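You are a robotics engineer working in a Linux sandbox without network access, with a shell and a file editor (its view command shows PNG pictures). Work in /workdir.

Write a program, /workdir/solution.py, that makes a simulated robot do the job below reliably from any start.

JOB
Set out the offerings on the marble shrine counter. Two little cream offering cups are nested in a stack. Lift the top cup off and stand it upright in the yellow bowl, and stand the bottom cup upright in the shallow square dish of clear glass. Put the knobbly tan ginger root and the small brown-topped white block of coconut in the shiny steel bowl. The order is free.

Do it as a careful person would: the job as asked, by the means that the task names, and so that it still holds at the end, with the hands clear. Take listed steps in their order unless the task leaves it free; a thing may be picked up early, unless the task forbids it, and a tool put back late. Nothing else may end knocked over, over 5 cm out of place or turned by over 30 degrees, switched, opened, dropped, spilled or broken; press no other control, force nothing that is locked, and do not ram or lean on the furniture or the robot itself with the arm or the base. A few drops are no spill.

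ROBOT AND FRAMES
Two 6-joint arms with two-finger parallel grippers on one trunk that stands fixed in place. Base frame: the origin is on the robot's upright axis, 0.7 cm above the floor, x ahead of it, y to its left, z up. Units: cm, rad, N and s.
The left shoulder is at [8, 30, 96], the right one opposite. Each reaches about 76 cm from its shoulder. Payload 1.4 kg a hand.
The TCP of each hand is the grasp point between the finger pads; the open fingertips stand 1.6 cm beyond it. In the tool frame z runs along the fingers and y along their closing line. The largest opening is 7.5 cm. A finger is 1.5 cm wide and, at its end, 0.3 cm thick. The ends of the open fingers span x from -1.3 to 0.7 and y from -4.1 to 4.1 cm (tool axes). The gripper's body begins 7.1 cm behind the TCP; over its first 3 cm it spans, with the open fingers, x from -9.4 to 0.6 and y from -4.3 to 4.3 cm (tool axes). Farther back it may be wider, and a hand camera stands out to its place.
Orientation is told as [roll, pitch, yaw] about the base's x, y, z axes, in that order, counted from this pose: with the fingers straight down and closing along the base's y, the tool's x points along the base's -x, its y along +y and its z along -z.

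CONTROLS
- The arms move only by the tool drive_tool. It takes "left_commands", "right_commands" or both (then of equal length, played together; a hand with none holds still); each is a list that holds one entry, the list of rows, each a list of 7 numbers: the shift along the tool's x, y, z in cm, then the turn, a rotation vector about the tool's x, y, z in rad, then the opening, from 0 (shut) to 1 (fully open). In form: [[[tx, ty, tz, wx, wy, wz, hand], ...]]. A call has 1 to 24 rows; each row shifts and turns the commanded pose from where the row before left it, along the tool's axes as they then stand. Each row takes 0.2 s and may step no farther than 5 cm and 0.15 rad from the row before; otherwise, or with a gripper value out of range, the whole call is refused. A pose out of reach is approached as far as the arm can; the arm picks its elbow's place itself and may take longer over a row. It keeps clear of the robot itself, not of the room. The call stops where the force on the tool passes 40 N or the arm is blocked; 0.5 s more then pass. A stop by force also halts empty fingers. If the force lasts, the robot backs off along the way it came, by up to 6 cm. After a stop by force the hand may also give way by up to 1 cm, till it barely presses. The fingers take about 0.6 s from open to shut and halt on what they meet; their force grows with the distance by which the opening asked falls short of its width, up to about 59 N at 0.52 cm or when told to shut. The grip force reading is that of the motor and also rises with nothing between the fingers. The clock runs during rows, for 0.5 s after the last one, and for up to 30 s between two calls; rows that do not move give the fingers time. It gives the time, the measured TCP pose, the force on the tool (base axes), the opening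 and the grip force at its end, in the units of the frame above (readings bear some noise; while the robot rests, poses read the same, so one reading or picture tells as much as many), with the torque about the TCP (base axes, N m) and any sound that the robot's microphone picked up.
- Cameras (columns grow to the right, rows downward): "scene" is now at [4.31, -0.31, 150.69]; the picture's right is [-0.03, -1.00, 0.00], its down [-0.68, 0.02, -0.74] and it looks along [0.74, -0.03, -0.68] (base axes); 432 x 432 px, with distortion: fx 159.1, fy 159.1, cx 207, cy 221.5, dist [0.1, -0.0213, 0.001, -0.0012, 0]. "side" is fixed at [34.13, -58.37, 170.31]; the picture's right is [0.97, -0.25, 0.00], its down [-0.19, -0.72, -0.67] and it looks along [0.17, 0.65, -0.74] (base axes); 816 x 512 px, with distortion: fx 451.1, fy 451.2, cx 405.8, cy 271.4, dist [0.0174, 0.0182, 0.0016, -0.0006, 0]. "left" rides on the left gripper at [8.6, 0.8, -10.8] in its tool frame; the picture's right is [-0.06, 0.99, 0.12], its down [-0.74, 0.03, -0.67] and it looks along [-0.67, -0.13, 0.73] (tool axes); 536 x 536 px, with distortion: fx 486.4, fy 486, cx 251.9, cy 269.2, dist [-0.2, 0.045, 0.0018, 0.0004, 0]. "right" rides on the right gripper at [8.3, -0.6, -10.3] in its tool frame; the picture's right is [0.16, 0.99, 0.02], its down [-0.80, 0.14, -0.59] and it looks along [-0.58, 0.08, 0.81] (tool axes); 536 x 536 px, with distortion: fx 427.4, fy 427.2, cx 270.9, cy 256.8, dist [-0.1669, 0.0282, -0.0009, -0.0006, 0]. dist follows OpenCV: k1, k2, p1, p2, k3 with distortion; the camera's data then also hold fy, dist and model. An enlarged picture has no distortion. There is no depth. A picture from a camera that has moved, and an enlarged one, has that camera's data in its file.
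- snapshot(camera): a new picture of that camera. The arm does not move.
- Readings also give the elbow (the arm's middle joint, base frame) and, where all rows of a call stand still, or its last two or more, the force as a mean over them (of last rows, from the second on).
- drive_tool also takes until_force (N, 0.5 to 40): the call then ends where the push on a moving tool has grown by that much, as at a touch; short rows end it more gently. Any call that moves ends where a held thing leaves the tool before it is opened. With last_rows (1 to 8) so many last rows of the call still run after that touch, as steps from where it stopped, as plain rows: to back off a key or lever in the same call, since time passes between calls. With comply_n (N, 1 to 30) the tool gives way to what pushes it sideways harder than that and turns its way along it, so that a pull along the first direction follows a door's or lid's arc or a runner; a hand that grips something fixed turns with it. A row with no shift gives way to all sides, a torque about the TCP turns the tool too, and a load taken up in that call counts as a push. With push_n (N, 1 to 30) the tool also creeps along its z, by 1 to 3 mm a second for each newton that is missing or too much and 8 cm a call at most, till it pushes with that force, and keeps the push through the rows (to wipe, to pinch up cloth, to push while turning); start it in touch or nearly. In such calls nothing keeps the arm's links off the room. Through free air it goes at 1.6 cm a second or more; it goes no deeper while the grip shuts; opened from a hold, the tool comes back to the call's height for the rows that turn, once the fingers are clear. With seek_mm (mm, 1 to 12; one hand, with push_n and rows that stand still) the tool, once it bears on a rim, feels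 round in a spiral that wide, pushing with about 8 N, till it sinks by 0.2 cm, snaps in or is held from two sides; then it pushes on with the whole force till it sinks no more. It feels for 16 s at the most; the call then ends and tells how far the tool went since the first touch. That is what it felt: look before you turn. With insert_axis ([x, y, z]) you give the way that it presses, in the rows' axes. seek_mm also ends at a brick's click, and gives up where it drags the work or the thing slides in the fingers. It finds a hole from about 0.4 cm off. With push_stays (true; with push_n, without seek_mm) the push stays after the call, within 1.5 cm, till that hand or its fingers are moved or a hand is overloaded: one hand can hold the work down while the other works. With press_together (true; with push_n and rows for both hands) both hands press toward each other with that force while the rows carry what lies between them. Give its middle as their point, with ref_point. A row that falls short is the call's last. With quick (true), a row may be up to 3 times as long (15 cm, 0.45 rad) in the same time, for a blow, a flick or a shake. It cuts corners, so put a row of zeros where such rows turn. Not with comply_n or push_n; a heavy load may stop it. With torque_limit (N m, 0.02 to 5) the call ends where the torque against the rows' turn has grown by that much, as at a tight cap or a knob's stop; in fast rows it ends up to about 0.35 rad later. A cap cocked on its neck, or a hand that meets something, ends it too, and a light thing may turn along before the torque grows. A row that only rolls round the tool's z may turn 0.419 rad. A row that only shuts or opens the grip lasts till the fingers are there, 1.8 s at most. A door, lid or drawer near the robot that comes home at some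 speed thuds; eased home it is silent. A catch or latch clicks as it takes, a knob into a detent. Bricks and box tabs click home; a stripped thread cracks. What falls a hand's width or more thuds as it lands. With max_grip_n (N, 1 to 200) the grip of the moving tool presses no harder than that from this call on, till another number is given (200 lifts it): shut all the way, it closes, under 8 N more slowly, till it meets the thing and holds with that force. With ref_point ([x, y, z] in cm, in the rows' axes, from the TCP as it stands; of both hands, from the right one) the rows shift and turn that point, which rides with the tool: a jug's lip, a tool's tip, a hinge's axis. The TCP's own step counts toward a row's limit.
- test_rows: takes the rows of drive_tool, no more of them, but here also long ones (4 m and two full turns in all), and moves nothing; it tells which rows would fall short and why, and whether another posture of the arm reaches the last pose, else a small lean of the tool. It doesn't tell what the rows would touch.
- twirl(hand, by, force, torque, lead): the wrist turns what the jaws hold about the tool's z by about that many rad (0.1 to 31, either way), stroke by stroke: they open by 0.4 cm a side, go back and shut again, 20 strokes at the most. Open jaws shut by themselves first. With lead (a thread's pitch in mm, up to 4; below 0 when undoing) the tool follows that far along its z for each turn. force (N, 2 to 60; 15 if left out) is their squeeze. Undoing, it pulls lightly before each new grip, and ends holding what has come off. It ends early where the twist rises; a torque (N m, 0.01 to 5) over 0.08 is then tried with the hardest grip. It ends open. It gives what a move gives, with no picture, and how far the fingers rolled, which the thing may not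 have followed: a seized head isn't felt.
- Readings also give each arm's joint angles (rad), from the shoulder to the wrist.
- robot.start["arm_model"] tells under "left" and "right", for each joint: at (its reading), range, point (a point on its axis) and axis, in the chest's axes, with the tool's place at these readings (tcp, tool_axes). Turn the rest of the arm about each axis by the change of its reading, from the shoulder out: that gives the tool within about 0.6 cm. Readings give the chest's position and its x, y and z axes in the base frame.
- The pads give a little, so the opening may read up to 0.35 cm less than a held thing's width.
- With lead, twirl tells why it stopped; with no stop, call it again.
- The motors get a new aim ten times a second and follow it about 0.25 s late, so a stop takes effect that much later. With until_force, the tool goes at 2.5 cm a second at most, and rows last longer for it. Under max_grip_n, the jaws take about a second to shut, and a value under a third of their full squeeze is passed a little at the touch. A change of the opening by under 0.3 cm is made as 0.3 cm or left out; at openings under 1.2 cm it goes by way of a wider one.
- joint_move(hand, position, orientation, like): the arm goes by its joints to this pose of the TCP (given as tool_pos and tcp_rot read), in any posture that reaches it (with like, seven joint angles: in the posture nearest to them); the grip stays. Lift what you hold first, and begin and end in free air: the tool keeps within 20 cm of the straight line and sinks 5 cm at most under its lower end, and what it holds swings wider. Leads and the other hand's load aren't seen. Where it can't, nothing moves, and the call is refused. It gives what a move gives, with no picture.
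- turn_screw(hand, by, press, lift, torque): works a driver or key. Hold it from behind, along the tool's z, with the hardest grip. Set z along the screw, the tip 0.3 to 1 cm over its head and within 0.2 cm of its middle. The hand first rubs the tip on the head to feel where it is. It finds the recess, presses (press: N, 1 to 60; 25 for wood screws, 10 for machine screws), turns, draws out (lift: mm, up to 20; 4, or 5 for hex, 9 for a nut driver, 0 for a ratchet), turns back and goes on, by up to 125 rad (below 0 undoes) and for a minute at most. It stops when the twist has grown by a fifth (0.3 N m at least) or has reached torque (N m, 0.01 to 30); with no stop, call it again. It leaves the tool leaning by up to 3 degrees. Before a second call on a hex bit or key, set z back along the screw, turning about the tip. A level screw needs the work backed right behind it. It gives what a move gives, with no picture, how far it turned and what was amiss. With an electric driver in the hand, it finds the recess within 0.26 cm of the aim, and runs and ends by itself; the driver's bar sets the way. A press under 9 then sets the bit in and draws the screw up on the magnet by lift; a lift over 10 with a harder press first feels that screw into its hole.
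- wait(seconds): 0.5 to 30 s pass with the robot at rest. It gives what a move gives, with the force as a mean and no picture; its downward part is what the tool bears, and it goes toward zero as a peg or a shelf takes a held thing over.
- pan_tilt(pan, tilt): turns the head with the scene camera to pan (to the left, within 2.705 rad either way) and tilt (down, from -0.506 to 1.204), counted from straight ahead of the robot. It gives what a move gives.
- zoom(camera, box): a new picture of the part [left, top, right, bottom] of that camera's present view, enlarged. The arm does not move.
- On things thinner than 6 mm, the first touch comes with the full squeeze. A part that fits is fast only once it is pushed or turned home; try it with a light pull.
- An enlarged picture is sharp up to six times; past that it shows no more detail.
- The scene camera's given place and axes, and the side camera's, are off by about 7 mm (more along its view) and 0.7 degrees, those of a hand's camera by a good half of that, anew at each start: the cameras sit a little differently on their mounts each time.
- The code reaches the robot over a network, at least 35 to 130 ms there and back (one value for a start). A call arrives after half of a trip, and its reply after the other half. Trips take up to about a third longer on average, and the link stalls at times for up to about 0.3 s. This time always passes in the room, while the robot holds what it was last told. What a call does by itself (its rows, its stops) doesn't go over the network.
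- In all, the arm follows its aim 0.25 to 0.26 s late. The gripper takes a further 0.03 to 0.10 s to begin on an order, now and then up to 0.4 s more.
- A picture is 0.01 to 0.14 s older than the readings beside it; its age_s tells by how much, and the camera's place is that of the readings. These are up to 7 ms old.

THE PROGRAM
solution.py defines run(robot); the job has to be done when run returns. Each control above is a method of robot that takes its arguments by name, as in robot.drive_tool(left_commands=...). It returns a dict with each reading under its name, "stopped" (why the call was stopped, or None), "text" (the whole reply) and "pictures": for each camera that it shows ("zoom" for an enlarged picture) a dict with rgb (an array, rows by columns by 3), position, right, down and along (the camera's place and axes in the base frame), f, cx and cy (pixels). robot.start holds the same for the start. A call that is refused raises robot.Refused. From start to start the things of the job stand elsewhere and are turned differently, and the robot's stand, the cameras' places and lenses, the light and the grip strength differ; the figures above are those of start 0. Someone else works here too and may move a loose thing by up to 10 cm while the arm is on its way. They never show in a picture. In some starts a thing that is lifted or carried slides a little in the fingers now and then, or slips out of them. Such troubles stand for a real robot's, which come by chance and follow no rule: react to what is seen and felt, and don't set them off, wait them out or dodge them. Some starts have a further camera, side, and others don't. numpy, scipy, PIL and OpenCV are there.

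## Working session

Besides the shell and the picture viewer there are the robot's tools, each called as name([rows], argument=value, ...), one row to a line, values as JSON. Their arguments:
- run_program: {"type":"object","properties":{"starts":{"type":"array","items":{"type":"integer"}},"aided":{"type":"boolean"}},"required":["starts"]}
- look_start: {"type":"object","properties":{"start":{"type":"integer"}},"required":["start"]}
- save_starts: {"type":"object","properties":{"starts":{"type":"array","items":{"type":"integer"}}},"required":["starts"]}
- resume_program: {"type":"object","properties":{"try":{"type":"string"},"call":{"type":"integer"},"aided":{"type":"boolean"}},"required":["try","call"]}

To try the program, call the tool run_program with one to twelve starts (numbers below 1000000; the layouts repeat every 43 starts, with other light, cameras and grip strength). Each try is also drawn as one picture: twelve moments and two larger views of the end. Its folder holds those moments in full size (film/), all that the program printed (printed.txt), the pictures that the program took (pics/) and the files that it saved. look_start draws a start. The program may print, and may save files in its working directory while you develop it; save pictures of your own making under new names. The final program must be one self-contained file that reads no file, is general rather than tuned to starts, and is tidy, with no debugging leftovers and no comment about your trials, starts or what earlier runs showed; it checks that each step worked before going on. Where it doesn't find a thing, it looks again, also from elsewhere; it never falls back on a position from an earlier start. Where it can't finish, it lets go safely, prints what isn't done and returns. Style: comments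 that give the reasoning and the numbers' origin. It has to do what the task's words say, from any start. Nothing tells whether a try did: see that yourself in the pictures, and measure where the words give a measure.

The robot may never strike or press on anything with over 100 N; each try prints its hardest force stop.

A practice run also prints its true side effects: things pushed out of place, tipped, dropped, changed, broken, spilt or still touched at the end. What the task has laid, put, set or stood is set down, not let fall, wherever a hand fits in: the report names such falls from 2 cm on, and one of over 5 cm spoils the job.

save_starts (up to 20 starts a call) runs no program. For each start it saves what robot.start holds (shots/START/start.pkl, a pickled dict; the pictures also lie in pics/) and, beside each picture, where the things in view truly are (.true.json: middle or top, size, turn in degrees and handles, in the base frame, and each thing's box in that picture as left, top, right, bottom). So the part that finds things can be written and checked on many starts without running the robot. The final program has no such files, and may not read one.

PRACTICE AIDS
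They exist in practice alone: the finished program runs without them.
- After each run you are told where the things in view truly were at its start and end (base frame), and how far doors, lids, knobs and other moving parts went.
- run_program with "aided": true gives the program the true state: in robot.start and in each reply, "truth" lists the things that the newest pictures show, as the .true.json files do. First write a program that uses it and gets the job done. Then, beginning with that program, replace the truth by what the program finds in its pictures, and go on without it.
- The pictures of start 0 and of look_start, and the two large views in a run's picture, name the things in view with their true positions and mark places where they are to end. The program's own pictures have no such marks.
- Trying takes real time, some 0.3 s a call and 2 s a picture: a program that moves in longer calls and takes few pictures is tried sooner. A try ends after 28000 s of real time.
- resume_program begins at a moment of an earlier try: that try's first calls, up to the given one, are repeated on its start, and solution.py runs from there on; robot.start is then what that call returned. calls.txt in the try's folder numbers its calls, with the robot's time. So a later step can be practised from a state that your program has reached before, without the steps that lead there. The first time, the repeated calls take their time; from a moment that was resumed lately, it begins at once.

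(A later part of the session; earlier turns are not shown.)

```bash
cd /workdir && sed -n 420,900p solution.py
```

```text
        best = tries[order[0]]
        middle = (best + tries[order[:4]].mean(0)) / 2
        spread = 0.35 * spread + 0.5 * np.sqrt(((tries[order] - middle) ** 2).mean(0))
    return best, float(scores[order[0]])


class Edges:
    """Which way the edges of a picture run, whatever their contrast.

    The field is the colour structure tensor over the edge energy near by, so that the faint rim
    of a cream cup on marble counts about as much as a strong edge, and veins average out to 0.
    """

    def __init__(self, picture, hidden, least=0.4):
        self.picture, self.hidden = picture, hidden
        self.least = least  # hidden stretches are excused, but this share of an outline always counts
        self.fields = {}

    def field(self, soft, hue_only=False):
        """The two tensor terms and whether a pixel is seen, blurred by `soft` pixels."""
        key = soft, hue_only
        if key not in self.fields:
            self.fields[key] = blur(self.field(0, hue_only), soft) if soft else self.tensor(hue_only)
        return self.fields[key]

    def tensor(self, hue_only):
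        sigma = 1.8 if hue_only else 1.0
        image = blur(np.log(self.picture.rgb + 20), sigma)  # the 20 keeps the grain of dark parts down
        if hue_only:
            image -= image.mean(-1, keepdims=True)
        gx, gy = (cv2.Sobel(image, -1, *order, scale=1 / 8) for order in ((1, 0), (0, 1)))
        energy = (gx * gx + gy * gy).sum(-1)
        grain = 2 * np.percentile(energy[self.picture.valid], 30) + 1e-9
        norm = energy / 2 + blur(energy, 3 * sigma) + grain
        field = np.dstack([(gx * gx - gy * gy).sum(-1), 2 * (gx * gy).sum(-1), norm]) / norm[..., None]
        return field * ~grow(self.hidden, 4)[..., None]

    def shows(self, thing, others=()):
        """Whether enough of the thing's place is in view, past these others, to tell that it is gone."""
        area = thing.mask(self.picture)
        return (area & ~self.hidden & ~covered(self.picture, others)).sum() > 0.7 * area.sum()

    def support(self, points, tangents, visible, soft=0.8, hue_only=False):
        """Mean agreement (about 0 by chance, about 1 at best) of 3-D curves with the edges."""
        uv = self.picture.project(points)
        u, v = np.moveaxis(unit(self.picture.project(points + 0.01 * tangents) - uv), -1, 0)
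        a, b, seen = np.moveaxis(sample(self.field(soft, hue_only), uv), -1, 0)
        agreement = ((a * (v * v - u * u) - 2 * b * u * v) * visible).sum(-1)
        return agreement / (np.maximum((seen * visible).sum(-1), self.least * visible.sum(-1)) + 1e-6)

    def fit(self, thing, shift=(0.3, 0.3, 0), twist=(0, 0, 0), size=0.0, soft=2.5):
        """The thing moved to match best. The numbers say how far it may be off, in cm, rad and share."""
        spread = np.array([*shift, *twist, size], float)
        # The ginger's dark rings would pass for its outline, but they have its hue.
        hue_only = thing.kind == "ginger"

        def changed(changes):
            turns = turn(changes[:, 3:6])
            places = thing.middle + changes[:, :3] + turns @ (thing.place - thing.middle)
            return places, turns @ thing.axes, thing.scale + changes[:, 6:]

        def scores(changes, softness):
            places, axes, scales = changed(changes)
            eyes = np.einsum("ni,nij->nj", self.picture.position - places, axes) / scales
            points, tangents, visible = thing.shape.outline(eyes)
            frames = axes.transpose(0, 2, 1) * scales[..., None]
            stray = ((changes / np.maximum(spread, 1e-6)) ** 2).sum(1)  # weighted to break ties only
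            return self.support(points @ frames + places[:, None], tangents @ frames, visible,
                                softness, hue_only) - 0.004 * stray

        # Blurred edges draw the outline in from afar; sharp ones then place it.
        count = 30 * np.count_nonzero(spread)
        change, _ = climb(lambda changes: scores(changes, soft), np.zeros(7), spread, count=count)
        change, score = climb(lambda changes: scores(changes, 1.0), change, 0.2 * spread, 6, count)
        places, axes, scales = changed(change[None])
        return Thing(thing.kind, places[0], axes[0], scales[0, 0], score)


# ------------------------------------------------- the counter from the head

class Counter:
    """The marble top: its height, the heading to its wall, and how far off its edge and the wall are."""

    def __init__(self, z, yaw, front, back):
        self.z, self.yaw, self.front, self.back = z, yaw, front, back
        self.inward, self.leftward = heading(yaw), heading(yaw + np.pi / 2)
        self.middle = self.inward * (front + back) / 2 + z * UP

    def covers(self, points, margin=0.0):
        depth = points @ self.inward
        return (depth > self.front + margin) & (depth < self.back - margin)

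    def distance(self, points):
        """Distance from the counter and its wall; the edge is known to a centimetre or so."""
        depth = points @ self.inward
        return np.minimum(np.maximum(points[..., 2] - self.z, self.front - 1.2 - depth), self.back - 1.2 - depth)


def counter_heading(picture, pan, z):
    """The heading, near the head's, across which the longest straight lines run."""
    # The view is 450 by 390 pixels about the middle of the arms' reach; its inner part is turned and cut out.
    image = blur(np.log(top_view([picture], 65 * heading(pan) + z * UP, pan, (150, 130), 3).rgb + 20), 0.8)

    def straightness(degrees):
        warp = cv2.getRotationMatrix2D((225, 195), -degrees, 1) - [0, 0, 75]
        strip = cv2.warpAffine(image, warp, (300, 210))
        return (np.median(np.gradient(strip, axis=0), 1) ** 2).sum()

    return pan + max(np.arange(-25, 25.1, 0.5), key=straightness) * DEGREE


def find_counter(pictures, yaw, z, per_cm, arms):
    """The counter is the band with veins; the wall behind it and the doors below it are plain."""
    view = top_view(pictures, 65 * heading(yaw) + z * UP, yaw, (110, 80), per_cm)
    change = np.abs(np.gradient(blur(np.log(view.rgb.mean(-1) + 20), 0.3 * per_cm), axis=1))
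    change[~view.valid | covered(view, arms)] = 0
    veined = np.percentile(change, 60, axis=1)
    # The run of rows with the greatest sum, where a row counts for it from a third of full veining on.
    gain = np.cumsum(np.minimum(veined / (np.percentile(veined, 80) + 1e-9), 0.7) - 0.35)
    last = np.argmax(gain - np.minimum.accumulate(gain))
    first = np.argmin(gain[:last + 1])
    # The band ends at the lower edge of the slab's front face, which is veined too.
    return Counter(z, yaw, view.on_level([0, last], z - SLAB) @ heading(yaw),
                   view.on_level([0, first], z) @ heading(yaw))


class Survey:
    """The counter as the head camera sees it, redrawn from above, and the things in it."""

    PER_CM = 10  # about the detail that the head camera's enlargements hold at the counter

    def __init__(self, pictures, counter, arms, first=None):
        self.counter = counter
        self.view = top_view(pictures, counter.middle + 4 * counter.inward, counter.yaw,
                             (2 * (SPAN + SURROUND), counter.back - counter.front + 20), self.PER_CM)
        self.hidden = covered(self.view, arms) | ~self.view.valid
        self.ground = self.view.on_level(self.view.pixels(), counter.z)
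        self.top = counter.covers(self.ground, 0.5) & ~self.hidden
        self.colours = colours(self.view.rgb, self.top)
        self.edges = Edges(self.view, self.hidden)
        # A thing that has left its place is where the view differs from the first one.
        self.changed = ~self.hidden
        if first:
            change = np.log((self.view.rgb + 20) / (first.view.rgb + 20))
            change = (change - np.median(change[self.top], 0)) * ~self.hidden[..., None]
            self.changed = length(blur(change, 3)) > 0.12  # 7 % in each colour, well over the grain

    def response(self, thing, anchor):
        """How well the thing's outline matches with the point `anchor` moved to every second pixel."""
        points, tangents = thing.outline(self.view.position)
        if thing.upright:  # its top rings alone, for they look alike all over the counter
            top = thing.inward(points)[:, 2] > 0.9 * thing.shape.height
            points, tangents, field = points[top], tangents[top], self.edges.field(2.0)
        else:  # sharp edges alone, for its straight flanks would match any broad streak
            field = self.edges.field(1.5) - 0.8 * self.edges.field(5.0)
        uv = self.view.project(points)
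        u, v = unit(self.view.project(points + 0.01 * tangents) - uv).T
        uv = np.round((uv - self.view.project(anchor)) / 2).astype(int)
        half = np.abs(uv).max()
        kernel = np.zeros((2 * half + 1, 2 * half + 1, 2), np.float32)
        kernel[uv[:, 1] + half, uv[:, 0] + half] = np.column_stack([v * v - u * u, -2 * u * v]) / (len(u) + 40)
        return sum(cv2.filter2D(field[::2, ::2, i], -1, kernel[..., i], borderType=cv2.BORDER_CONSTANT)
                   for i in (0, 1))

    def guesses(self, kind, rest, near, allowed):
        """A few likely poses for a thing that rests so, on the level of the spot `near`."""
        if kind in FOODS:
            yaws, scales = np.arange(0, 360 if kind == "ginger" or any(rest) else 180, 45), [1.0]
        elif kind == "glass":  # its faint double rim matches only at nearly the right turn and size
            yaws, scales = np.arange(0, 90, 4.5), [0.9, 0.95, 1.0, 1.05]
        else:
            yaws, scales = np.arange(0, 360, 12 if rest[1] else 360), [1.0]
        models = [Thing.resting(kind, near, yaw * DEGREE, rest, scale) for yaw in yaws for scale in scales]
        anchor = models[0].middle if kind in FOODS or any(rest) else models[0].at_height(SHAPES[kind].height)
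        shifts = self.view.on_level(self.view.pixels()[::2, ::2], anchor[2]) - anchor
        likely = self.changed[::2, ::2] | (length(shifts) < 3)
        possible = allowed(near + shifts) & grow(likely, 8)
        if kind in FOODS:  # a small warm patch on a plain ground
            warm = np.float32((self.colours["warm"] & ~self.hidden)[::2, ::2] & likely)
            return [model.moved(shifts[peak]) for peak in peaks((blur(warm, 4) - 1.5 * blur(warm, 11)) * possible)
                    for model in models]
        # A lying cup half matches itself at other headings, so each quarter of them gets its own say.
        found = []
        for group in np.array_split(models, 4 if rest[1] else 1):
            best, which = -1.0, 0
            for index, model in enumerate(group):
                response = self.response(model, anchor)
                best, which = np.maximum(best, response), np.where(response > best, index, which)
            found += [group[which[peak]].moved(shifts[peak]) for peak in peaks(best * possible)]
        return found

    def colour_fit(self, thing):
        """1 if enough of the thing's area has its colour, and less in proportion."""
        area = thing.mask(self.view) & ~self.hidden
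        colour, share, _ = LOOKS["cup" if thing.kind == "coconut" and not thing.upright else thing.kind]
        return min(1.0, np.count_nonzero(self.colours[colour] & area) / max(np.count_nonzero(area), 1) / share)

    def refit(self, thing, size=0.0):
        """The thing fitted near where it is given. A score over 1 tells that it is there."""
        yaw = 0.3 if thing.kind in FOODS or not thing.upright else 0.05 * thing.shape.square
        thing = self.edges.fit(thing, twist=(0, 0, yaw), size=size)
        # A short stretch of outline matches by chance more easily than a long one.
        shown = sample(self.edges.field(0), self.view.project(thing.outline(self.view.position)[0]))[:, 2].sum()
        thing.score *= self.colour_fit(thing) * shown / (shown + 20) / LOOKS[thing.kind][2]
        return thing

    def matches(self, kind, rests, near, allowed):
        return [self.refit(guess, 0.025) for rest in rests
                for guess in self.guesses(kind, rest, near, allowed) if self.colour_fit(guess) > 0.5]

    def without(self, mask, least=0.4):
        """This survey with a further part of it counted as hidden."""
        part = copy.copy(self)
        part.hidden = self.hidden | mask
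        part.edges = Edges(self.view, part.hidden, least)
        return part

    def find(self, kind, near, others=()):
        """The matches for a kind on the counter, where none of the others stands."""
        def free(places):
            gaps = [length((places - other.middle) * LEVEL) - other.shape.wall[0, 0] for other in others]
            in_reach = np.abs(places @ self.counter.leftward) < SPAN
            return self.counter.covers(places) & in_reach & np.all(np.array(gaps) > 1.3, 0)

        # What shows within the rim of another thing isn't on the counter.
        part = self.without(np.any([hull_mask(self.view, other.rim()) for other in others], 0))
        return part.matches(kind, RESTS.get(kind, [(0, 0)]), np.array([*near[:2], self.counter.z]), free)

    def find_in(self, kind, vessel):
        """The matches for a kind on the floor of a vessel, whose near wall hides a part of them."""
        shape = vessel.shape
        rim = vessel.rim(shape.top[-2, 0])
        near_wall = vessel.mask(self.view) & ~hull_mask(self.view, np.vstack([rim, rim + 5 * UP]))
        rests = [*RESTS[kind], (0, 45)]  # here it may also lean on the wall
        # Against yellow, colour rules out chance matches, so a piece of a cup's rim is proof enough.
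        part = self.without(near_wall, 0.15 if vessel.kind == "yellow" else 0.4)
        return part.matches(kind, rests, vessel.at_height(shape.floor),
                            lambda places: shape.radii(vessel.inward(places)) < shape.top[1, 0])

    def ornaments(self, things):
        """The pagodas and the censer: coloured or dark patches, whose nearest point is their foot.

        Even where the picture cuts them off they cover 30 square cm, which is twice what a food does.
        """
        known = grow(covered(self.view, things), 4) | self.hidden
        known |= self.ground @ self.counter.inward < self.counter.front
        sight = (self.ground - self.view.position) * LEVEL
        ranges, found = length(sight), []
        for kind, colour in (("pagoda", self.colours["warm"] | self.colours["yellow"]),
                             ("censer", self.colours["dark"])):
            labels, count = ndimage.label(grow(~grow(~colour | known, 12), 12))  # thin streaks go
            # A gleam can split a patch; so the nearest go first, and what they cover doesn't count again.
            for label in sorted(range(1, count + 1), key=lambda label: ranges[labels == label].min()):
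                patch = labels == label
                if np.count_nonzero(patch & ~covered(self.view, found)) > 30 * self.PER_CM ** 2:
                    radius, nearest = SHAPES[kind].wall[0, 0], ranges[patch].min()
                    way = unit(sight[patch & (ranges < nearest + 2 * radius)].mean(0))
                    place = self.view.position + way * (nearest + 0.9 * radius)
                    found.append(Thing(kind, [*place[:2], self.counter.z]))
        return found

    def chart(self, things):
        """The marble's brightness, and where nothing stands on it."""
        bare = ~grow(~self.top | ~self.colours["plain"] | covered(self.view, things), 3)
        return Chart(self.view, self.counter.z, np.dstack([np.log(self.view.rgb.mean(-1) + 10), bare]))


# ------------------------------------------ finding a hand by the marble's veins

def veins(grey, seen):
    """The fine pattern of an image, without its shading, from the seen pixels alone."""
    weight = seen.astype(np.float32)
    fine, coarse = (blur(grey * weight, sigma) / (blur(weight, sigma) + 1e-4) for sigma in (1, 5))
    return (fine - coarse) * weight


class Chart:
    """The veins of the marble as a map, on which a hand's camera finds its own pose."""

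    def __init__(self, view, z, layers):
        self.view, self.z, self.layers = view, z, layers

    def matches(self, picture, hidden, window):
        """Points of the marble, and the pixels at which the picture shows their patch of veins."""
        rays = picture.rays(picture.pixels())
        ground = picture.position + rays * (self.z - picture.position[2]) / np.minimum(rays[..., 2:], -1e-3)
        grey, bare = np.moveaxis(sample(self.layers, self.view.project(ground)), -1, 0)
        bare = (bare > 0.99) & (rays[..., 2] < -0.1) & ~hidden
        points, pixels = [], []
        if bare.sum() < 1000:
            return points, pixels
        plain = colours(picture.rgb, bare)["plain"] & ~hidden
        seen = np.pad(veins(np.log(picture.rgb.mean(-1) + 10), ~grow(~plain, 2)), window)
        drawn = veins(grey, bare)
        rows, columns = 17, 29  # wider than high, since the marble is seen at a slant
        for v, u in itertools.product(range(0, len(bare) - rows, 7), range(0, len(bare.T) - columns, 12)):
            if bare[v:v + rows, u:u + columns].mean() < 0.8:
                continue
            response = cv2.matchTemplate(seen[v:v + rows + 2 * window, u:u + columns + 2 * window],
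                                         drawn[v:v + rows, u:u + columns], cv2.TM_CCOEFF_NORMED)
            _, peak, _, (i, j) = cv2.minMaxLoc(response)
            if peak > 0.5 and 0 < i < 2 * window and 0 < j < 2 * window:
                before, after = response[[j, j - 1], [i - 1, i]], response[[j, j + 1], [i + 1, i]]
                fraction = (after - before) / (4 * peak - 2 * before - 2 * after + 1e-6)
                points.append(ground[v + rows // 2, u + columns // 2])
                pixels.append((u + columns // 2 + i - window, v + rows // 2 + j - window) + fraction)
        return np.array(points), np.array(pixels)

    def locate(self, picture, hidden, position, axes, doubt):
        """The true pose of the tool that carries this picture, or None if too few veins agree.

        `doubt` is 1 where the given pose may be off by 2 cm and 5 degrees, and less in proportion.
        """
        picture, hidden = picture.halved(), grow(hidden, 6)[::2, ::2]
        for window in (int(56 * doubt), 6, 3):  # how many pixels off the veins may be, less in each round
            points, pixels = self.matches(picture.moved(position, axes), hidden, window)
            if len(points) < 25:
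                return None
            spread = np.array([1.5, 1.5, 1.2, 0.06, 0.06, 0.06]) * (window + 4) / 56

            def misses(change):
                step = change * spread
                return picture.moved(position + step[:3], turn(step[3:]) @ axes).project(points) - pixels

            change, agreeing = consensus(misses, 3.0 if window > 10 else 1.2)
            position, axes = position + (change * spread)[:3], turn((change * spread)[3:]) @ axes
        return (position, axes) if agreeing >= max(25, len(points) / 2) else None


def consensus(misses, tolerance):
    """The six numbers, each about 1 in size, that bring most of `misses` under the tolerance.

    Veins look alike, so many matches are wrong: random triples propose, and all the others vote.
    """
    first = misses(np.zeros(6))
    slopes = np.stack([(misses(step) - first) * 1e3 for step in np.eye(6) / 1e3], -1)
    triples = np.random.default_rng(0).integers(len(first), size=(1500, 3))
    a, b = slopes[triples].reshape(-1, 6, 6), first[triples].reshape(-1, 6, 1)
    tries = -np.linalg.solve(a.transpose(0, 2, 1) @ a + np.eye(6), a.transpose(0, 2, 1) @ b)[..., 0]
    errors = length(first + np.einsum("nij,kj->kni", slopes, tries)) / tolerance
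    best = np.argmax(np.maximum(1 - errors ** 2, 0).sum(1) - 0.1 * (tries ** 2).sum(1))
    agree = errors[best] < 1
    fit = least_squares(lambda x: np.r_[misses(x)[agree].ravel(), x], tries[best], loss="soft_l1", f_scale=0.5)
    return fit.x, agree.sum()


# ---------------------------------------------------------------------- arms

SIDES = {"left": 1.0, "right": -1.0}
# Link lengths (cm) and the forearm's crank (rad), as robot.start["arm_model"] gives them.
UPPER_ARM, FOREARM, CRANK, WRIST, TOOL_AHEAD, TOOL_ASIDE = 26.4, 25.22, 0.2402, 7.4, 16.66, 4.4
# Ranges of swivel, shoulder, elbow and the wrist's pitch, yaw and roll, a little inside those in which
# the robot follows a command. The elbow keeps a bend, for a nearly straight arm can't be steered lengthwise.
LOWEST = np.array([-2.4, -1.05, CRANK + 0.22, -1.44, -1.44, -1.95])
HIGHEST = np.array([2.4, 2.0, 2.92, 1.44, 1.44, 1.95])
# How far each joint's command has to lead it before friction lets it move (rad, on the low side).
FRICTION = np.array([0.002, 0.006, 0.004, 0.002, 0.002, 0.002])
FULL_OPENING = 7.5
CUP_WIDTH = 4.7  # across its rim
SQUEEZE = 30  # N, half of what the gripper can: firm, and harmless to china, root and dried nut
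CORNER = np.array([0.6, 0.0, 1.6])  # of the fingertips: their lowest point when the hand tilts forward
# A finger's two outer edges as its camera sees them: x, distance from the pad's face, z (tool axes).
FINGER_EDGES = ([(0.6, 0, 1.6), (-0.73, 0, 1.6), (-3.93, 0, -3.0)],
                [(0.6, 0.24, 1.6), (0.6, 0.52, 0), (0.6, 0.74, -1.2), (0.6, 2.16, -4.5)])


def orientation(yaw, tilt):
    """Tool axes with a level closing line, the fingers tilted from straight down toward `yaw`."""
    yaw, tilt = np.broadcast_arrays(yaw, tilt)
    z = np.sin(tilt)[..., None] * heading(yaw) - np.cos(tilt)[..., None] * UP
    y = heading(yaw + np.pi / 2)
    return np.stack([np.cross(y, z), y, z], -1)


def both_fingers(points, width):
    """Points of one finger, with y counted from its pad, on each of the two at this opening."""
    points = np.array(points, float) + (0, width / 2, 0)
    return points, points * (1, -1, 1)


def up_the_pads(axes):
    """The steepest way up that keeps a thing between the open fingers off both."""
    return UP - axes[2, 1] * axes[:, 1]


def opening_to_release(load, width):
    """A centimetre wider than the load; a cup that is held by its waist must get its rim through too."""
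    return max(width, CUP_WIDTH if load.kind == "cup" else 0) + 1.0


def finger_mask(picture, width):
    """What the fingers cover in a picture that is given in the tool's frame."""
    back, side = FINGER_EDGES
    blade, root = [*back, *side[:3]], [*back[1:], *side[2:], (0.6, 3, -6), (-9, 0, -6)]
    return np.any([hull_mask(picture, part) for points in (blade, root) for part in both_fingers(points, width)], 0)


class Arm:
    """One arm. Its poses and joint angles are the true ones, in the chart's frame, not those read."""

    def __init__(self, robot, hand):
        self.robot, self.hand = robot, hand
        self.base = np.array([6.0, 30 * SIDES[hand], 96.0])  # on the swivel's axis
        self.reply = robot.start
        self.gaze = bearing(np.array(robot.start["pictures"]["scene"]["along"]))  # the head faces the counter
        # The true tool differs from its reading as by errors of the wrist's joints and a shift.
        self.shift, self.wrist_error, self.located = np.zeros(3), np.zeros(6), False
        self.command = self.reading()
        self.aim = self.joints(*self.command)
        self.sense, self.trim = np.zeros(6), np.zeros(6)
        self.opening = FULL_OPENING
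        self.held, self.held_width = None, 0.0  # a thing in the tool's frame, and the opening it gives
        self.lens = (np.array(robot.start["pictures"][hand]["position"]) - self.command[0]) @ self.command[1]
        self.mount_errors = []

    def reading(self):
        """The tool's place and axes as the robot tells them."""
        axes = Rotation.from_euler("xyz", self.reply[self.hand + "_tcp_rot"]).as_matrix() * (-1, 1, -1)
        return np.array(self.reply[self.hand + "_tool_pos"], float), axes

    def measured(self):
        """The joint angles that the arm has got to."""
        position, axes = self.reading()
        return self.joints(position + self.shift, axes) + self.wrist_error

    def pose(self):
        return self.pose_at(self.measured())

    def correct(self, position, axes):
        """Take this as the tool's present pose."""
        joints = self.measured()
        turns = least_squares(lambda x: turn_vector(axes.T @ self.links(joints + np.r_[0, 0, 0, x])[1]), np.zeros(3))
        change = np.r_[0, 0, 0, turns.x]
        self.wrist_error, self.aim = self.wrist_error + change, self.aim + change
        self.shift = self.shift + position - self.pose()[0]
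        self.located = True

    def width(self):
        return self.reply[self.hand + "_width"]

    def links(self, joints):
        """Places of shoulder, elbow, the forearm's crank, wrist and TCP, and the tool's axes, as they would be read."""
        swivel, shoulder, elbow, pitch, yaw, roll = np.moveaxis(joints, -1, 0)[..., None]
        out, across = heading(swivel[..., 0]), heading(swivel[..., 0] + np.pi / 2)

        def along(angle):
            return np.sin(angle) * out + np.cos(angle) * UP

        droop = shoulder + elbow + pitch
        z = np.cos(yaw) * along(droop) + np.sin(yaw) * across
        under = along(droop + np.pi / 2)
        x = np.cos(roll) * under + np.sin(roll) * np.cross(z, under)
        steps = [self.base + 2 * out, UPPER_ARM * along(shoulder),
                 FOREARM * np.sin(CRANK) * along(shoulder + elbow - np.pi / 2),
                 FOREARM * np.cos(CRANK) * along(shoulder + elbow),
                 WRIST * along(droop) + TOOL_AHEAD * z + TOOL_ASIDE * x]
        return np.cumsum(steps, 0), np.stack([x, np.cross(z, x), z], -1)

    def pose_at(self, joints):
        places, axes = self.links(joints)
        return places[-1] + self.shift, axes

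    def joints(self, position, axes):
        """Joint angles for true poses; out of reach, the elbow comes out straight."""
        x, z = axes[..., 0], axes[..., 2]
        wrist = position - self.shift - TOOL_AHEAD * z - TOOL_ASIDE * x - self.base
        swivel = bearing(wrist)
        out, across = heading(swivel), heading(swivel + np.pi / 2)
        droop = np.arctan2((z * out).sum(-1), z[..., 2]) % (2 * np.pi)
        ahead = length(wrist * LEVEL) - 2 - WRIST * np.sin(droop)
        high = wrist[..., 2] - WRIST * np.cos(droop)
        cosine = (ahead ** 2 + high ** 2 - UPPER_ARM ** 2 - FOREARM ** 2) / (2 * UPPER_ARM * FOREARM)
        bend = np.arccos(cosine.clip(-1, 1))
        shoulder = np.arctan2(ahead, high) - np.arctan2(FOREARM * np.sin(bend), UPPER_ARM + FOREARM * np.cos(bend))
        under = np.cos(droop)[..., None] * out - np.sin(droop)[..., None] * UP
        roll = np.arctan2((x * np.cross(z, under)).sum(-1), (x * under).sum(-1))
        return np.stack([swivel, shoulder, bend + CRANK, droop - shoulder - bend - CRANK,
                         np.arcsin((z * across).sum(-1).clip(-1, 1)), roll], -1)

    def reaches(self, position, axes):
        joints = self.joints(position, axes)
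```

```bash
cd /workdir && sed -n 900,1380p solution.py
```

```text
        joints = self.joints(position, axes)
        return ((joints > LOWEST) & (joints < HIGHEST)).all(-1)

    def nearest(self, position, axes):
        """Joints for a pose; if need be with the fingers tilted up, which reaches farther, or drawn back."""
        tilts, backs = combinations(np.arange(0, 41) * DEGREE, np.arange(0, 8.0, 0.5))
        way = bearing(position - self.base)
        positions = position - backs[:, None] * heading(way)
        turned = turn(tilts[:, None] * heading(way - np.pi / 2)) @ axes
        best = np.argmin(tilts + 0.15 * backs + 9 * ~self.reaches(positions, turned))
        return self.joints(positions[best], turned[best]).clip(LOWEST, HIGHEST)

    def folded(self):
        """Joints with the hand before the chest, clear of the counter and below the head's view of it."""
        side = SIDES[self.hand]
        joints = self.joints(np.array([16, 9 * side, 103]) + self.shift, orientation(-65 * DEGREE * side, 60 * DEGREE))
        # The elbow points outward; it swings back if the counter lies to that side, which it would hide.
        joints[0] += 0.5 * side * max(side * self.gaze - 10 * DEGREE, 0)
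        return joints + self.wrist_error

    def balls(self, joints, width):
        """Centres and radii of balls that stand for the hand and the arm at these joint angles.

        The sizes are those of the gripper's description, filled in from pictures of the hand.
        """
        share, z = combinations((0, 0.4, 1), (1.6, 1.0, 0.3, -0.5, -1.4, -2.4, -3.4, -4.4, -5.4))
        x = 0.6 - share * (1.33 + 0.7 * (1.6 - z))
        thickness = np.interp(-z, (-1.6, 0, 1.2, 5.4), (0.24, 0.52, 0.74, 2.55))
        fingers = np.vstack(both_fingers(np.column_stack([x, thickness, z]), width))
        housing = np.column_stack(combinations((-0.4, -8.4), (-3.6, -1.2, 1.2, 3.6), (-6.3, -7.9)))
        camera = self.lens + (0.7, 0, -1.0)  # a 2 cm cube behind its lens, on a stalk
        stalk = np.linspace((0.5, 0, -12), camera, 5)[:-1]
        motor = np.linspace((-4.4, 0, -10), (-4.4, 0, -19), 3)
        groups = [(fingers, 0.0), (housing, 1.2), (camera[None], 1.45), (stalk, 0.9), (motor, 3.6)]
        (shoulder, elbow, crank, wrist, tcp), axes = self.links(joints)
        hand = np.vstack([points for points, _ in groups]) @ np.swapaxes(axes, -1, -2)
        arm = np.stack([*np.linspace(shoulder, elbow, 5)[1:], crank, *np.linspace(elbow, wrist, 5)[1:]], -2)
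        radii = np.concatenate([np.full(len(points), radius) for points, radius in groups] + [np.full(9, 4.0)])
        return np.concatenate([hand + tcp[..., None, :], arm], -2) + self.shift, radii

    def mask(self, picture):
        """What the arm and its load cover in a picture from the head, with a margin for their doubt."""
        centres, radii = self.balls(self.aim, self.width())
        corners = unit(np.column_stack(combinations(*[(-1.0, 0, 1)] * 3)))
        shells = centres[:, None] + (radii[:, None, None] + (0.6 if self.located else 1.2)) * corners
        # Each finger, the housing, the camera, the motor with the wrist, the upper arm and the forearm.
        parts = [shells[:27], shells[27:54], shells[54:70], shells[70:75], shells[[75, 76, 77, -1]],
                 shells[78:82], shells[81:]]
        mask = np.any([hull_mask(picture, part.reshape(-1, 3)) for part in parts], 0)
        return mask | self.load().mask(picture) if self.held else mask

    def load(self):
        return self.held.moved(*self.pose())

    def drive(self, steps):
        """Send one row for each of these joint aims, each led by the friction and the trim."""
        for start in range(0, len(steps), 24):
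            rows, (position, before) = [], self.command
            for joints, sense in steps[start:start + 24]:
                led = joints - self.wrist_error + sense * FRICTION + self.trim
                places, axes = self.links(led.clip(LOWEST - 0.06, HIGHEST + 0.06))
                rows.append(np.r_[(places[-1] - position) @ before, turn_vector(before.T @ axes),
                                  self.opening / FULL_OPENING].tolist())
                position, before = places[-1], axes
            self.reply = self.robot.drive_tool(**{self.hand + "_commands": [rows]}, max_grip_n=SQUEEZE)
            self.command, self.aim, self.sense = (position, before), joints, sense
            stopped = self.reply["stopped"] or "out of reach" in self.reply["text"]
            if stopped:  # the robot then goes on from about where the arm has got to
                self.take_stock()
            self.feel_load()
            if stopped:
                raise Setback(f"the {self.hand} arm was stopped")

    def take_stock(self):
        """Take the measured pose for the commanded one, which the robot doesn't tell."""
        self.command, self.aim, self.trim = self.reading(), self.measured(), np.zeros(6)

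    def rest(self):
        """Drop the trim. Folded, the arm keeps within 0.7 cm and 0.03 rad of its command, so a wider gap
        means that track of the command was lost, as at a stop with the hand pressing on something."""
        (position, axes), self.trim = self.reading(), np.zeros(6)
        if length(position - self.command[0]) > 0.7 or length(turn_vector(axes.T @ self.command[1])) > 0.03:
            self.take_stock()

    def feel_load(self):
        """Fingers that have closed by more than the pads can give have lost their load."""
        if self.held and self.width() < self.held_width - 1.0:
            self.held, self.opening = None, self.width()
            raise Setback(f"the load slipped out of the {self.hand} hand")

    def sense_toward(self, change):
        return np.where(np.abs(change) > 0.002, np.sign(change), self.sense)

    def follow(self, waypoints, pace=3.0):
        """Go through these joint angles in straight lines, at `pace` cm a row."""
        steps = []
        for start, end in zip([self.aim, *waypoints], waypoints):
            positions, axes = self.pose_at(np.linspace(start, end, 9))
            travel = length(np.diff(positions, axis=0)).max()
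            turning = length(turn_vector(axes[1:] @ axes[:-1].transpose(0, 2, 1))).max()
            count = int(np.ceil(8 * max(travel, 35 * turning) / pace))  # a row's limits are 5 cm and 0.15 rad
            self.sense = self.sense_toward(end - start)
            steps += [(joints, self.sense) for joints in np.linspace(start, end, count + 1)[1:]]
        self.drive(steps)

    def settle(self, joints, tolerance=0.12, rounds=6):
        """Go slowly to these joint angles. The soft joints sag, so the command is trimmed till they are there."""
        self.follow([joints], pace=1.0)
        for _ in range(rounds):
            if np.abs(self.pose_at(joints)[0] - self.pose()[0]).max() < tolerance:
                break
            error = (joints - self.measured()).clip(-0.03, 0.03)
            self.trim = (self.trim + 0.9 * error).clip(-0.04, 0.04)
            if abs(self.trim[1]) == 0.04:  # more than sag and friction ask of the shoulder: the hand is blocked
                self.trim = np.zeros(6)
                return self.drive([(joints, self.sense)])
            self.drive([(joints, self.sense_toward(error))])

    def grip(self, opening):
        """Move the fingers alone. A stop doesn't end the step, lest they be left shut on a thing unawares."""
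        self.opening = float(np.clip(opening, 0, FULL_OPENING))
        with contextlib.suppress(Setback):
            self.drive([(self.aim, self.sense)] * 2)

    def take(self, thing, width):
        """Shut the fingers on a thing of about this width; False, with the fingers loose, if it isn't there."""
        self.grip(0)
        if abs(self.width() - width) > 1.2:  # more than its size and a knob can make it differ
            self.grip(self.width() + 1.3)  # no wider, for they may have slid over a cup's rim and be inside it
            return False
        held = thing.seen_from(*self.pose())
        self.held, self.held_width = held.moved(held.middle * (0, -1, 0)), self.width()  # the pads centre it
        return True

    def touch_down(self, position, axes, beyond):
        """Lower the load to this pose and up to `beyond` cm farther, till the hand stops following."""
        aims, heights = [self.aim], [self.pose()[0][2]]
        for rise in np.arange(0.6, -beyond - 0.01, -0.3):
            self.follow([self.nearest(position + rise * UP, axes)])
            aims.append(self.aim)
            heights.append(self.pose()[0][2])
            # The arm yields about 0.25 cm a newton, so two steps in touch press with some 2 N.
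            # Well above the pose it takes four, which is more than a tremor of the arm can make up for.
            since = len(aims) - (3 if heights[-1] < position[2] + 0.7 else 5)
            if rise < 0.1 and since >= 0 and heights[since] - heights[-1] < 0.25:
                return self.drive([(aims[since], self.sense)])

    def release(self, opening=None):
        """Let go by degrees, for pads that spring open can flick a light thing over."""
        width, opening = self.width(), opening or opening_to_release(self.held, self.width())
        self.held = None
        # The gripper takes no step under 0.3 cm.
        for step in (width - 0.2, width + 0.12, *np.arange(width + 0.45, opening - 0.5, 0.5), opening):
            self.grip(step)

    def pause(self, seconds):
        self.reply = self.robot.wait(seconds=seconds)
        self.feel_load()

    def photo(self):
        """A picture from the hand, in the tool's frame; the fingertips in it set the camera's place right."""
        position, axes = self.reading()
        picture = Picture.of(self.robot.snapshot(camera=self.hand)["pictures"][self.hand])
        picture = picture.moved(-position @ axes, axes.T)
        if not self.held and len(self.mount_errors) < 5:
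            lines = [pair for edge in FINGER_EDGES for line in both_fingers(edge, self.width())
                     for pair in zip(line, line[1:])]
            points = np.vstack([np.linspace(a, b, 12)[1:-1] for a, b in lines])
            tangents = np.repeat([b - a for a, b in lines], 10, 0)
            edges, error = Edges(picture, ~picture.valid), np.zeros(3)
            for soft, spread in ((8, 0.45), (2.5, 0.15), (0.8, 0.06)):
                error, score = climb(lambda errors: edges.support(points - errors[:, None], tangents,
                                                                  np.ones(len(points)), soft),
                                     error, [spread] * 3, 9, 300)
            if score > 0.6:
                self.mount_errors.append(error)
        if self.mount_errors:
            picture.position += np.median(self.mount_errors, 0)
            self.lens = picture.position
        return picture

    def look(self, chart):
        """Take a picture and find from it the load's pose and the hand's. Gives the picture's edges."""
        picture = self.photo()
        hidden = finger_mask(picture, self.width())
        if self.held:
            self.follow_load(Edges(picture.moved(*self.pose()), hidden))
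            hidden |= grow(self.held.mask(picture), 4)
        found = chart.locate(picture, hidden, *self.pose(), 0.45 if self.located else 1.0)
        if found:
            self.correct(*found)
        return Edges(picture.moved(*self.pose()), hidden)

    def follow_load(self, edges):
        """See how far the load has slid in the fingers; its weight takes it downward."""
        slid = edges.fit(self.load(), shift=(0.1, 0.1, 0.3), soft=7)
        if slid.score > 0.47:  # about half of its outline agrees
            self.held = slid.seen_from(*self.pose())


# ------------------------------------------------------------------ planning

# Poses are ranked by costs, scaled so that 1 is as bad as letting a cup go 2 mm above its stand.
FLATTEST = 71 * DEGREE  # tilted farther from straight down, a hand at a low thing sees no marble
RIM_OPENING = 4.5  # round a bowl's wall: room for its curve, and for a good centimetre of error either way
Grasp = namedtuple("Grasp", "cost position axes opening width held")
Landing = namedtuple("Landing", "cost position axes fall spot above")  # above: where the load clears the rim


def grips(thing):
    """Ways to pinch a thing: (point, its height over the fingertips, closing angle or None, width, cost)."""
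    if thing.kind == "stack":
        # 1.2 cm of the top cup stand out, and the fingertips must stay above the lower rim.
        return [(thing.at_height(4.8), 0.95, None, CUP_WIDTH, 0.0)]
    if thing.kind == "cup" and thing.axes[2, 2] < -0.5:  # on its head: by its waist or, in a bowl, by its foot
        return [(thing.middle, 0.7, None, 4.3, 0.0), (thing.at_height(0.5), 0.7, None, 3.4, 3.0)]
    if thing.kind == "cup" and not thing.upright:  # by foot and mouth, which serves only to move it nearer
        return [(thing.middle + 0.5 * UP, 0.4, bearing(thing.axes[:, 2]), 3.5, 30.0)]
    if thing.kind == "cup":
        # The deeper the pinch, the farther the cup can slide in it before it is lost; so a shallow one is
        # taken only where the hand wouldn't otherwise reach, or would have to let go a centimetre higher.
        return [(thing.at_height(3.6), depth, None, CUP_WIDTH, cost)
                for depth, cost in ((2.9, 0.0), (2.3, 1.5), (1.7, 6.0), (0.85, 7.5))]
    along = bearing(thing.axes[:, int(abs(thing.axes[2, 0]) > 0.5)])  # its longest level axis
    if thing.kind == "coconut":
        return [(thing.middle, 0.45, closing, np.ptp(thing.surface @ heading(closing)), cost)
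                for closing, cost in ((along + np.pi / 2, 0.0), (along, 0.2))]
    # The ginger: across its waist, or else by its ends, which leaves the fingers little room in the bowl.
    return [(thing.middle, 0.75, along + np.pi / 2, 3.0, 0.0), (thing.middle, 0.75, along, 5.9, 2.0)]


def pinches(thing, way):
    """Families of tool poses that pinch a thing: (tilts to it, positions, axes, width, opening, costs)."""
    if thing.kind == "cup" and not thing.upright and thing.axes[2, 2] > -0.5:
        # On its side: across its rim or its waist, from any side that is free, with the pads' tips.
        tilts, sides = combinations(np.arange(-20, 131, 5) * DEGREE, np.arange(0, 360, 4) * DEGREE)
        axes = thing.axes @ orientation(sides, tilts)
        slants = slant(axes[..., 2])
        costs = np.where(slants < FLATTEST, 3 * (slants - 30 * DEGREE) ** 2, np.inf)
        for height, width, play, cost in ((3.6, CUP_WIDTH, 1.8, 0), (3.6, CUP_WIDTH, 1.0, 2), (1.4, 4.0, 1.4, 3)):
            yield tilts, thing.at_height(height) - axes @ (-0.25, 0, 0.9), axes, width, width + play, cost + costs
    for point, depth, closing, width, cost in grips(thing):
        tilts, yaws = combinations(np.arange(14 * DEGREE, FLATTEST, 2 * DEGREE), way + np.arange(-80, 81, 4) * DEGREE)
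        # How far the pads have to turn the thing's ends as they shut, cm.
        askew = 0 * yaws if closing is None else np.abs((yaws - closing) % np.pi - np.pi / 2) * width
        axes = orientation(yaws, tilts)
        # The point goes in the middle of the stretch that the pads have at its height.
        ahead = np.clip(depth / np.tan(2 * tilts), -0.4, 0.6)
        positions = point - depth * UP - ahead[:, None] * heading(yaws) - axes @ CORNER
        costs = np.where(askew < 1.6, cost + (askew / 0.7) ** 2 + (tilts - 40 * DEGREE) ** 2, np.inf)
        yield tilts, positions, axes, width, min(width + (1.8 if closing is None else 2.8), FULL_OPENING), costs


def rim_pinches(bowl, way, lean):
    """Tool poses that pinch a bowl's rim at either side, with the pads leaning out by `lean` more than its wall."""
    (lower_radius, lower), (radius, height) = bowl.shape.wall[-2:]
    sides, tilts = np.radians(combinations(np.r_[-96:-39:8, 40:97:8], np.r_[40:60:5, 60:73:3]))
    outward = way + np.pi + sides
    flare = np.arctan2(radius - lower_radius, height - lower)
    along_rim = orientation(outward + np.sign(sides) * np.pi / 2, tilts)
    axes = turn((flare + lean) * heading(outward + np.pi / 2)) @ along_rim
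    points = bowl.at_height(height) + bowl.scale * (radius + bowl.shape.top[-2, 0]) / 2 * heading(outward)
    return points + 0.9 * axes[..., 0], axes  # the fingertips are then 2 cm below the rim


def attitudes(held, way, in_vessel):
    """Tool axes in which an arm that points this way may let go of a load, and what each costs."""
    if held.kind in FOODS:
        yaws, tilts = combinations(np.radians(np.arange(-45, 46, 15)), np.radians(np.r_[18:48:6, 48:79:3]))
        return orientation(way + yaws, tilts), (tilts - 45 * DEGREE) ** 2
    upright = np.arctan2(-held.axes[0, 2], -held.axes[2, 2])  # the hand's tilt at which the cup is upright
    leans = np.arange(-9, 10, 3) if in_vessel else np.arange(-27, 28, 9)
    yaws, tilts = combinations(np.radians(np.arange(-45, 46, 15)), upright + np.radians(leans))
    axes = orientation(way + yaws, tilts)
    if not in_vessel:
        yaws, tilts, rolls = np.radians(combinations((-30, 0, 30), range(20, 61, 10), range(-100, 101, 20)))
        axes = np.vstack([axes, orientation(way + yaws, tilts) @ turn(rolls[:, None] * UP)])
    # By its shape, a cup rocks back onto its foot from up to 39 degrees, and falls onto its side from up
    # to 128. A fallen cup that can't be stood up at one go is laid down crosswise to the arm, for from
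    # there a quarter roll of the wrist does it.
    mouths = axes @ held.axes[:, 2]
    leans, asides = slant(-mouths) / DEGREE, np.abs(bearing(mouths @ turn(way * UP))) / DEGREE
    costs = np.where(leans < 39, (leans / 7) ** 2, 25 + ((leans - 75) / 15) ** 2 + ((asides - 80) / 20) ** 2)
    costs += (np.maximum(slant(axes[..., 2]) - FLATTEST, 0) / 0.15) ** 2
    foot_free = abs(held.axes[1, 2]) < 0.5
    steady = foot_free & (leans < 28) | (leans > 65) & (leans < 120)
    return axes[steady], costs[steady]


def lifted(thing):
    """What comes along when this thing is pinched and lifted."""
    return Thing("cup", thing.at_height(1.2), thing.axes, thing.scale) if thing.kind == "stack" else thing


class Planner:
    """Chooses poses and ways for one arm among the things that it must not touch."""

    def __init__(self, arm, counter, obstacles):
        self.arm, self.counter, self.obstacles = arm, counter, obstacles

    def clearance(self, joints, width, load=None):
        """Least gap to the surroundings: of the fingers (with their load), and of the rest."""
        centres, radii = self.arm.balls(joints, width)
        if load:
            positions, axes = self.arm.pose_at(joints)
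            centres = np.concatenate([centres, positions[:, None] + load.surface @ axes.transpose(0, 2, 1)], 1)
            radii = np.r_[radii, np.zeros(len(load.surface))]
        gaps = self.counter.distance(centres)
        for thing in self.obstacles:
            near = ((centres[..., :2] - thing.place[:2]) ** 2).sum(-1) < (thing.shape.radius + 8) ** 2
            gaps[near] = np.minimum(gaps[near], thing.distance(centres[near]))
        gaps -= radii
        return gaps[:, radii == 0].min(1), gaps[:, radii > 0].min(1)

    def strain(self, positions, axes, width):
        """A cost for standing at these poses: infinite out of reach or in touch, small where at ease.

        At ease, gaps are some three times the doubt of a place, the wrist is straight and the elbow bent.
        """
        cost = np.full(len(positions), np.inf)
        able = self.arm.reaches(positions, axes)
        if able.any():
            joints = self.arm.joints(positions[able], axes[able])
            fingers, rest = self.clearance(joints, width)
            ease = (np.maximum(1.2 - rest, 0) ** 2 + 3 * np.maximum(0.8 - fingers, 0) ** 2
                    + 0.4 * joints[:, 4] ** 2 + 8 * np.maximum(LOWEST[2] + 0.4 - joints[:, 2], 0) ** 2)
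            cost[able] = np.where(np.minimum(fingers, rest) > 0.15, ease, np.inf)
        return cost

    def grasps(self, thing):
        """The best grasp for each way of pinching and each tilt, cheapest first."""
        found = []
        for tilts, positions, axes, width, opening, costs in pinches(thing, bearing(thing.place - self.arm.base)):
            sight_lines = np.linspace(positions + axes @ self.arm.lens, thing.middle, 9)[:-2]
            sight_gaps = np.min([other.distance(sight_lines) for other in self.obstacles], (0, 1))
            costs = costs + self.strain(positions, axes, opening) + (1.5 - sight_gaps).clip(0, 1.5)
            for tilt in np.unique(tilts[np.isfinite(costs)]):
                i = np.argmin(np.where(tilts == tilt, costs, np.inf))
                held = lifted(thing).seen_from(positions[i], axes[i])
                found.append(Grasp(costs[i], positions[i], axes[i], opening, width, held))
        return sorted(found, key=lambda grasp: grasp.cost)

    def landing(self, held, width, spots, spot_costs):
        """The best pose to let go of a load over one of these spots; its cost is infinite if there is none."""
        axes, costs = attitudes(held, bearing(spots.mean(0) - self.arm.base), spots[0, 2] > self.counter.z + 0.1)
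        how, which = combinations(np.arange(len(axes)), np.arange(len(spots)))
        axes = axes[how]
        positions = spots[which] - axes @ held.middle
        points = positions[:, None] + held.surface @ axes.transpose(0, 2, 1)
        floor, rim = np.full(points.shape[:2], self.counter.z), self.counter.z + 1
        for thing in self.obstacles:
            if length(spots - thing.place).min() < 8:
                floor, rim = np.maximum(floor, thing.top_under(points)), max(rim, thing.surface[:, 2].max())
        aboves = positions + (rim + 1.5 - points[..., 2].min(1))[:, None] * UP
        positions[:, 2] += (floor - points[..., 2]).max(1)
        slides = (positions + axes @ held.middle - spots[which])[:, 2] - held.shape.height / 2
        # A food that is laid on a bowl's slope only slides down it, which is gentler than a free fall.
        per_slide, per_fall = (5.0, 5.0) if held.kind == "cup" else (1.6, 2.0)
        costs = costs[how] + spot_costs[which] + per_slide * slides
        best = Landing(np.inf, None, None, None, None, None)
        for fall in np.arange(0, 4.5, 0.2):  # where the hand doesn't fit in it stops short, by under 5 cm
            # The last two of those 5 cm are kept for errors of sight and reach, if that can be done.
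            dropped = costs + per_fall * fall + 4 * np.maximum(slides + fall - 3.0, 0) ** 2
            worth = np.flatnonzero((dropped < best.cost) & (slides + fall < 5.0))
            totals = dropped[worth] + self.strain(positions[worth] + fall * UP, axes[worth],
                                                  opening_to_release(held, width))
            if len(worth) and totals.min() < best.cost:
                i = worth[np.argmin(totals)]
                best = Landing(totals.min(), positions[i] + fall * UP, axes[i], fall, spots[which[i]], aboves[i])
        return best

    def transfer(self, thing, spots, spot_costs):
        """The grasp that goes best with a landing on one of these spots: (cost, grasp)."""
        best = np.inf, None
        for grasp in self.grasps(thing):
            if grasp.cost + 0.3 > best[0]:  # no later one can be notably better
                break
            landing = self.landing(grasp.held, grasp.width, spots, spot_costs)
            if grasp.cost + landing.cost < best[0]:
                best = grasp.cost + landing.cost, grasp
        return best

    def rim_holds(self, bowl, way):
        """Costs, positions and axes of the pinches of a bowl's rim, each with the least lean that serves.

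        Leaning pads tip the bowl up by as much, but swing the camera off the counter, so the arm stretches farther.
        """
        leans = np.radians(np.arange(0, 37, 6))
        positions, axes = map(np.array, zip(*(rim_pinches(bowl, way, lean) for lean in leans)))
        costs = np.array([self.strain(*poses, RIM_OPENING) for poses in zip(positions, axes)])
        costs += (leans[:, None] / (20 * DEGREE)) ** 2
        best = costs.argmin(0), np.arange(costs.shape[1])
        return costs[best], positions[best], axes[best]

    def haul(self, bowl, spots, spot_costs):
        """The best way to move a bowl to one of these spots: (cost, tool poses every 2 cm or less)."""
        way, best = bearing(bowl.place - self.arm.base), (np.inf, None)
        start = self.rim_holds(bowl, way)
        for spot, spot_cost in zip(spots, spot_costs):
            steps = np.linspace(0, spot - bowl.place, 2 + int(length(spot - bowl.place) / 2))[1:]
            holds = [start] + [self.rim_holds(bowl.moved(step), way) for step in steps]
            totals = spot_cost + 3 * np.mean([costs for costs, _, _ in holds], 0)
            i = np.argmin(totals)
            if totals[i] < best[0]:
                best = totals[i], [(positions[i], axes[i]) for _, positions, axes in holds]
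        return best

    def go_to_see(self, position, axes, back):
        """Go for a look at `position` from about `back` cm before it, steeply enough to see much marble."""
        yaw, width = bearing(axes[:, 1]) - np.pi / 2, max(self.arm.opening, self.arm.width())
        tilt = np.clip(np.arctan2(axes[:, 2] @ heading(yaw), -axes[2, 2]), 14 * DEGREE, 42 * DEGREE)
        backs, rises = combinations(np.linspace(back, 0, 5), np.arange(0, 10.0, 1.5))
        positions = position - backs[:, None] * heading(yaw) + rises[:, None] * UP
        joints = np.array([self.arm.nearest(p, orientation(yaw, tilt)) for p in positions])
        gaps = np.minimum(*self.clearance(joints, width, self.arm.held))
        costs = rises - backs + 20 * np.maximum((1.5 if self.arm.located else 3.0) - gaps, 0)
        if self.arm.held:  # if it slips, it is to land on the counter
            costs += 20 * np.maximum(self.counter.front + 6 - positions @ self.counter.inward, 0)
        self.go(joints[np.argmin(costs)])

    def route(self, goal, width):
        """Joint waypoints to the goal: the shortest way, up and back as need be, that keeps clear."""
        arm, ends = self.arm, np.array([self.arm.aim, goal])
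        end_places, end_axes = arm.pose_at(ends)
        end_gaps = np.minimum(*self.clearance(ends, width, arm.held))
        margin = 1.8 if arm.located else 3.0  # for sag and cut corners, and at first for the readings' error

        def leg_cost(start, end):
            joints = np.linspace(start, end, 2 + int(np.abs(end - start).max() / 0.04))
            places = arm.pose_at(joints)[0]
            # Near its ends, a way need be no clearer than they are.
            wanted = np.minimum(margin, (end_gaps + 0.2 * length(places[:, None] - end_places)).min(1) - 0.1)
            lack = np.maximum(wanted - np.minimum(*self.clearance(joints, width, arm.held)), 0).max()
            if arm.held:
                lack += 0.1 * np.maximum(self.counter.front + 4 - places @ self.counter.inward, 0).mean()
            return length(np.diff(places, axis=0)).sum() + 40 * lack

        offsets = list(itertools.product((0, 3, 6, 10, 15), (0, 6, 13, 22)))
        firsts, lasts = ([arm.nearest(place + rise * UP - back * heading(end[0]), axes) for rise, back in offsets
                          if length((place - arm.base) * LEVEL) - back > 20 or not back]
                         for end, place, axes in zip(ends, end_places, end_axes))
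        firsts = [(leg_cost(ends[0], joints), arm.pose_at(joints)[0], joints) for joints in firsts]
        lasts = [(leg_cost(joints, ends[1]), arm.pose_at(joints)[0], joints) for joints in lasts]
        pairs = [(a[0] + b[0], length(a[1] - b[1]), a[2], b[2]) for a in firsts for b in lasts]
        best, way = np.inf, None
        for cost, span, first, last in sorted(pairs, key=lambda pair: pair[0] + pair[1]):
            if cost + span < best - 0.5:
                cost += leg_cost(first, last)
                if cost < best:
                    best, way = cost, [first, last, goal]
        return way

    def go(self, goal):
        self.arm.follow(self.route(goal, max(self.arm.opening, self.arm.width())))


# ------------------------------------------------------------------- the job

TRIES = 12  # moves for each thing: a cup that slips and topples takes up to four, and may do so again
HALT = 7.0  # the cost of setting a thing down on the way: that of a cup that is let go 1.4 cm too high
# A hand reaches a bowl's floor up to 66 cm from its arm's swivel. From there it stops ever shorter, at FAR
# by over a centimetre and soon after by four, so a bowl that stands farther off is drawn nearer.
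FAR = 71.5
ASTRAY = 4.3  # a bowl has to end within 5 cm of its place; this allows for errors of sight and a nudge


class Scene:
    """What stands where on the counter, as the head camera last saw it."""

    def __init__(self, robot, arms):
        self.robot, self.arms = robot, arms
        self.wide = Picture.of(robot.snapshot(camera="scene")["pictures"]["scene"])
        # One picture gives no distances: the top is first taken to be as high as the shoulders,
        # and then moved along the sight lines till the two bowls come out at their size.
        z, eye = arms[0].base[2], self.wide.position[2]
        yaw = counter_heading(self.wide, bearing(self.wide.axes[:, 2]), z)
        self.counter = find_counter([self.wide], yaw, z, 3, arms)
        pictures = self.enlargements()
        survey = Survey(pictures, self.counter, arms)
        bowls = [survey.find(kind, self.counter.middle) for kind in BOWLS]
        scale = np.mean([max(found, key=lambda bowl: bowl.score).scale for found in bowls if found] or [1.0])
```

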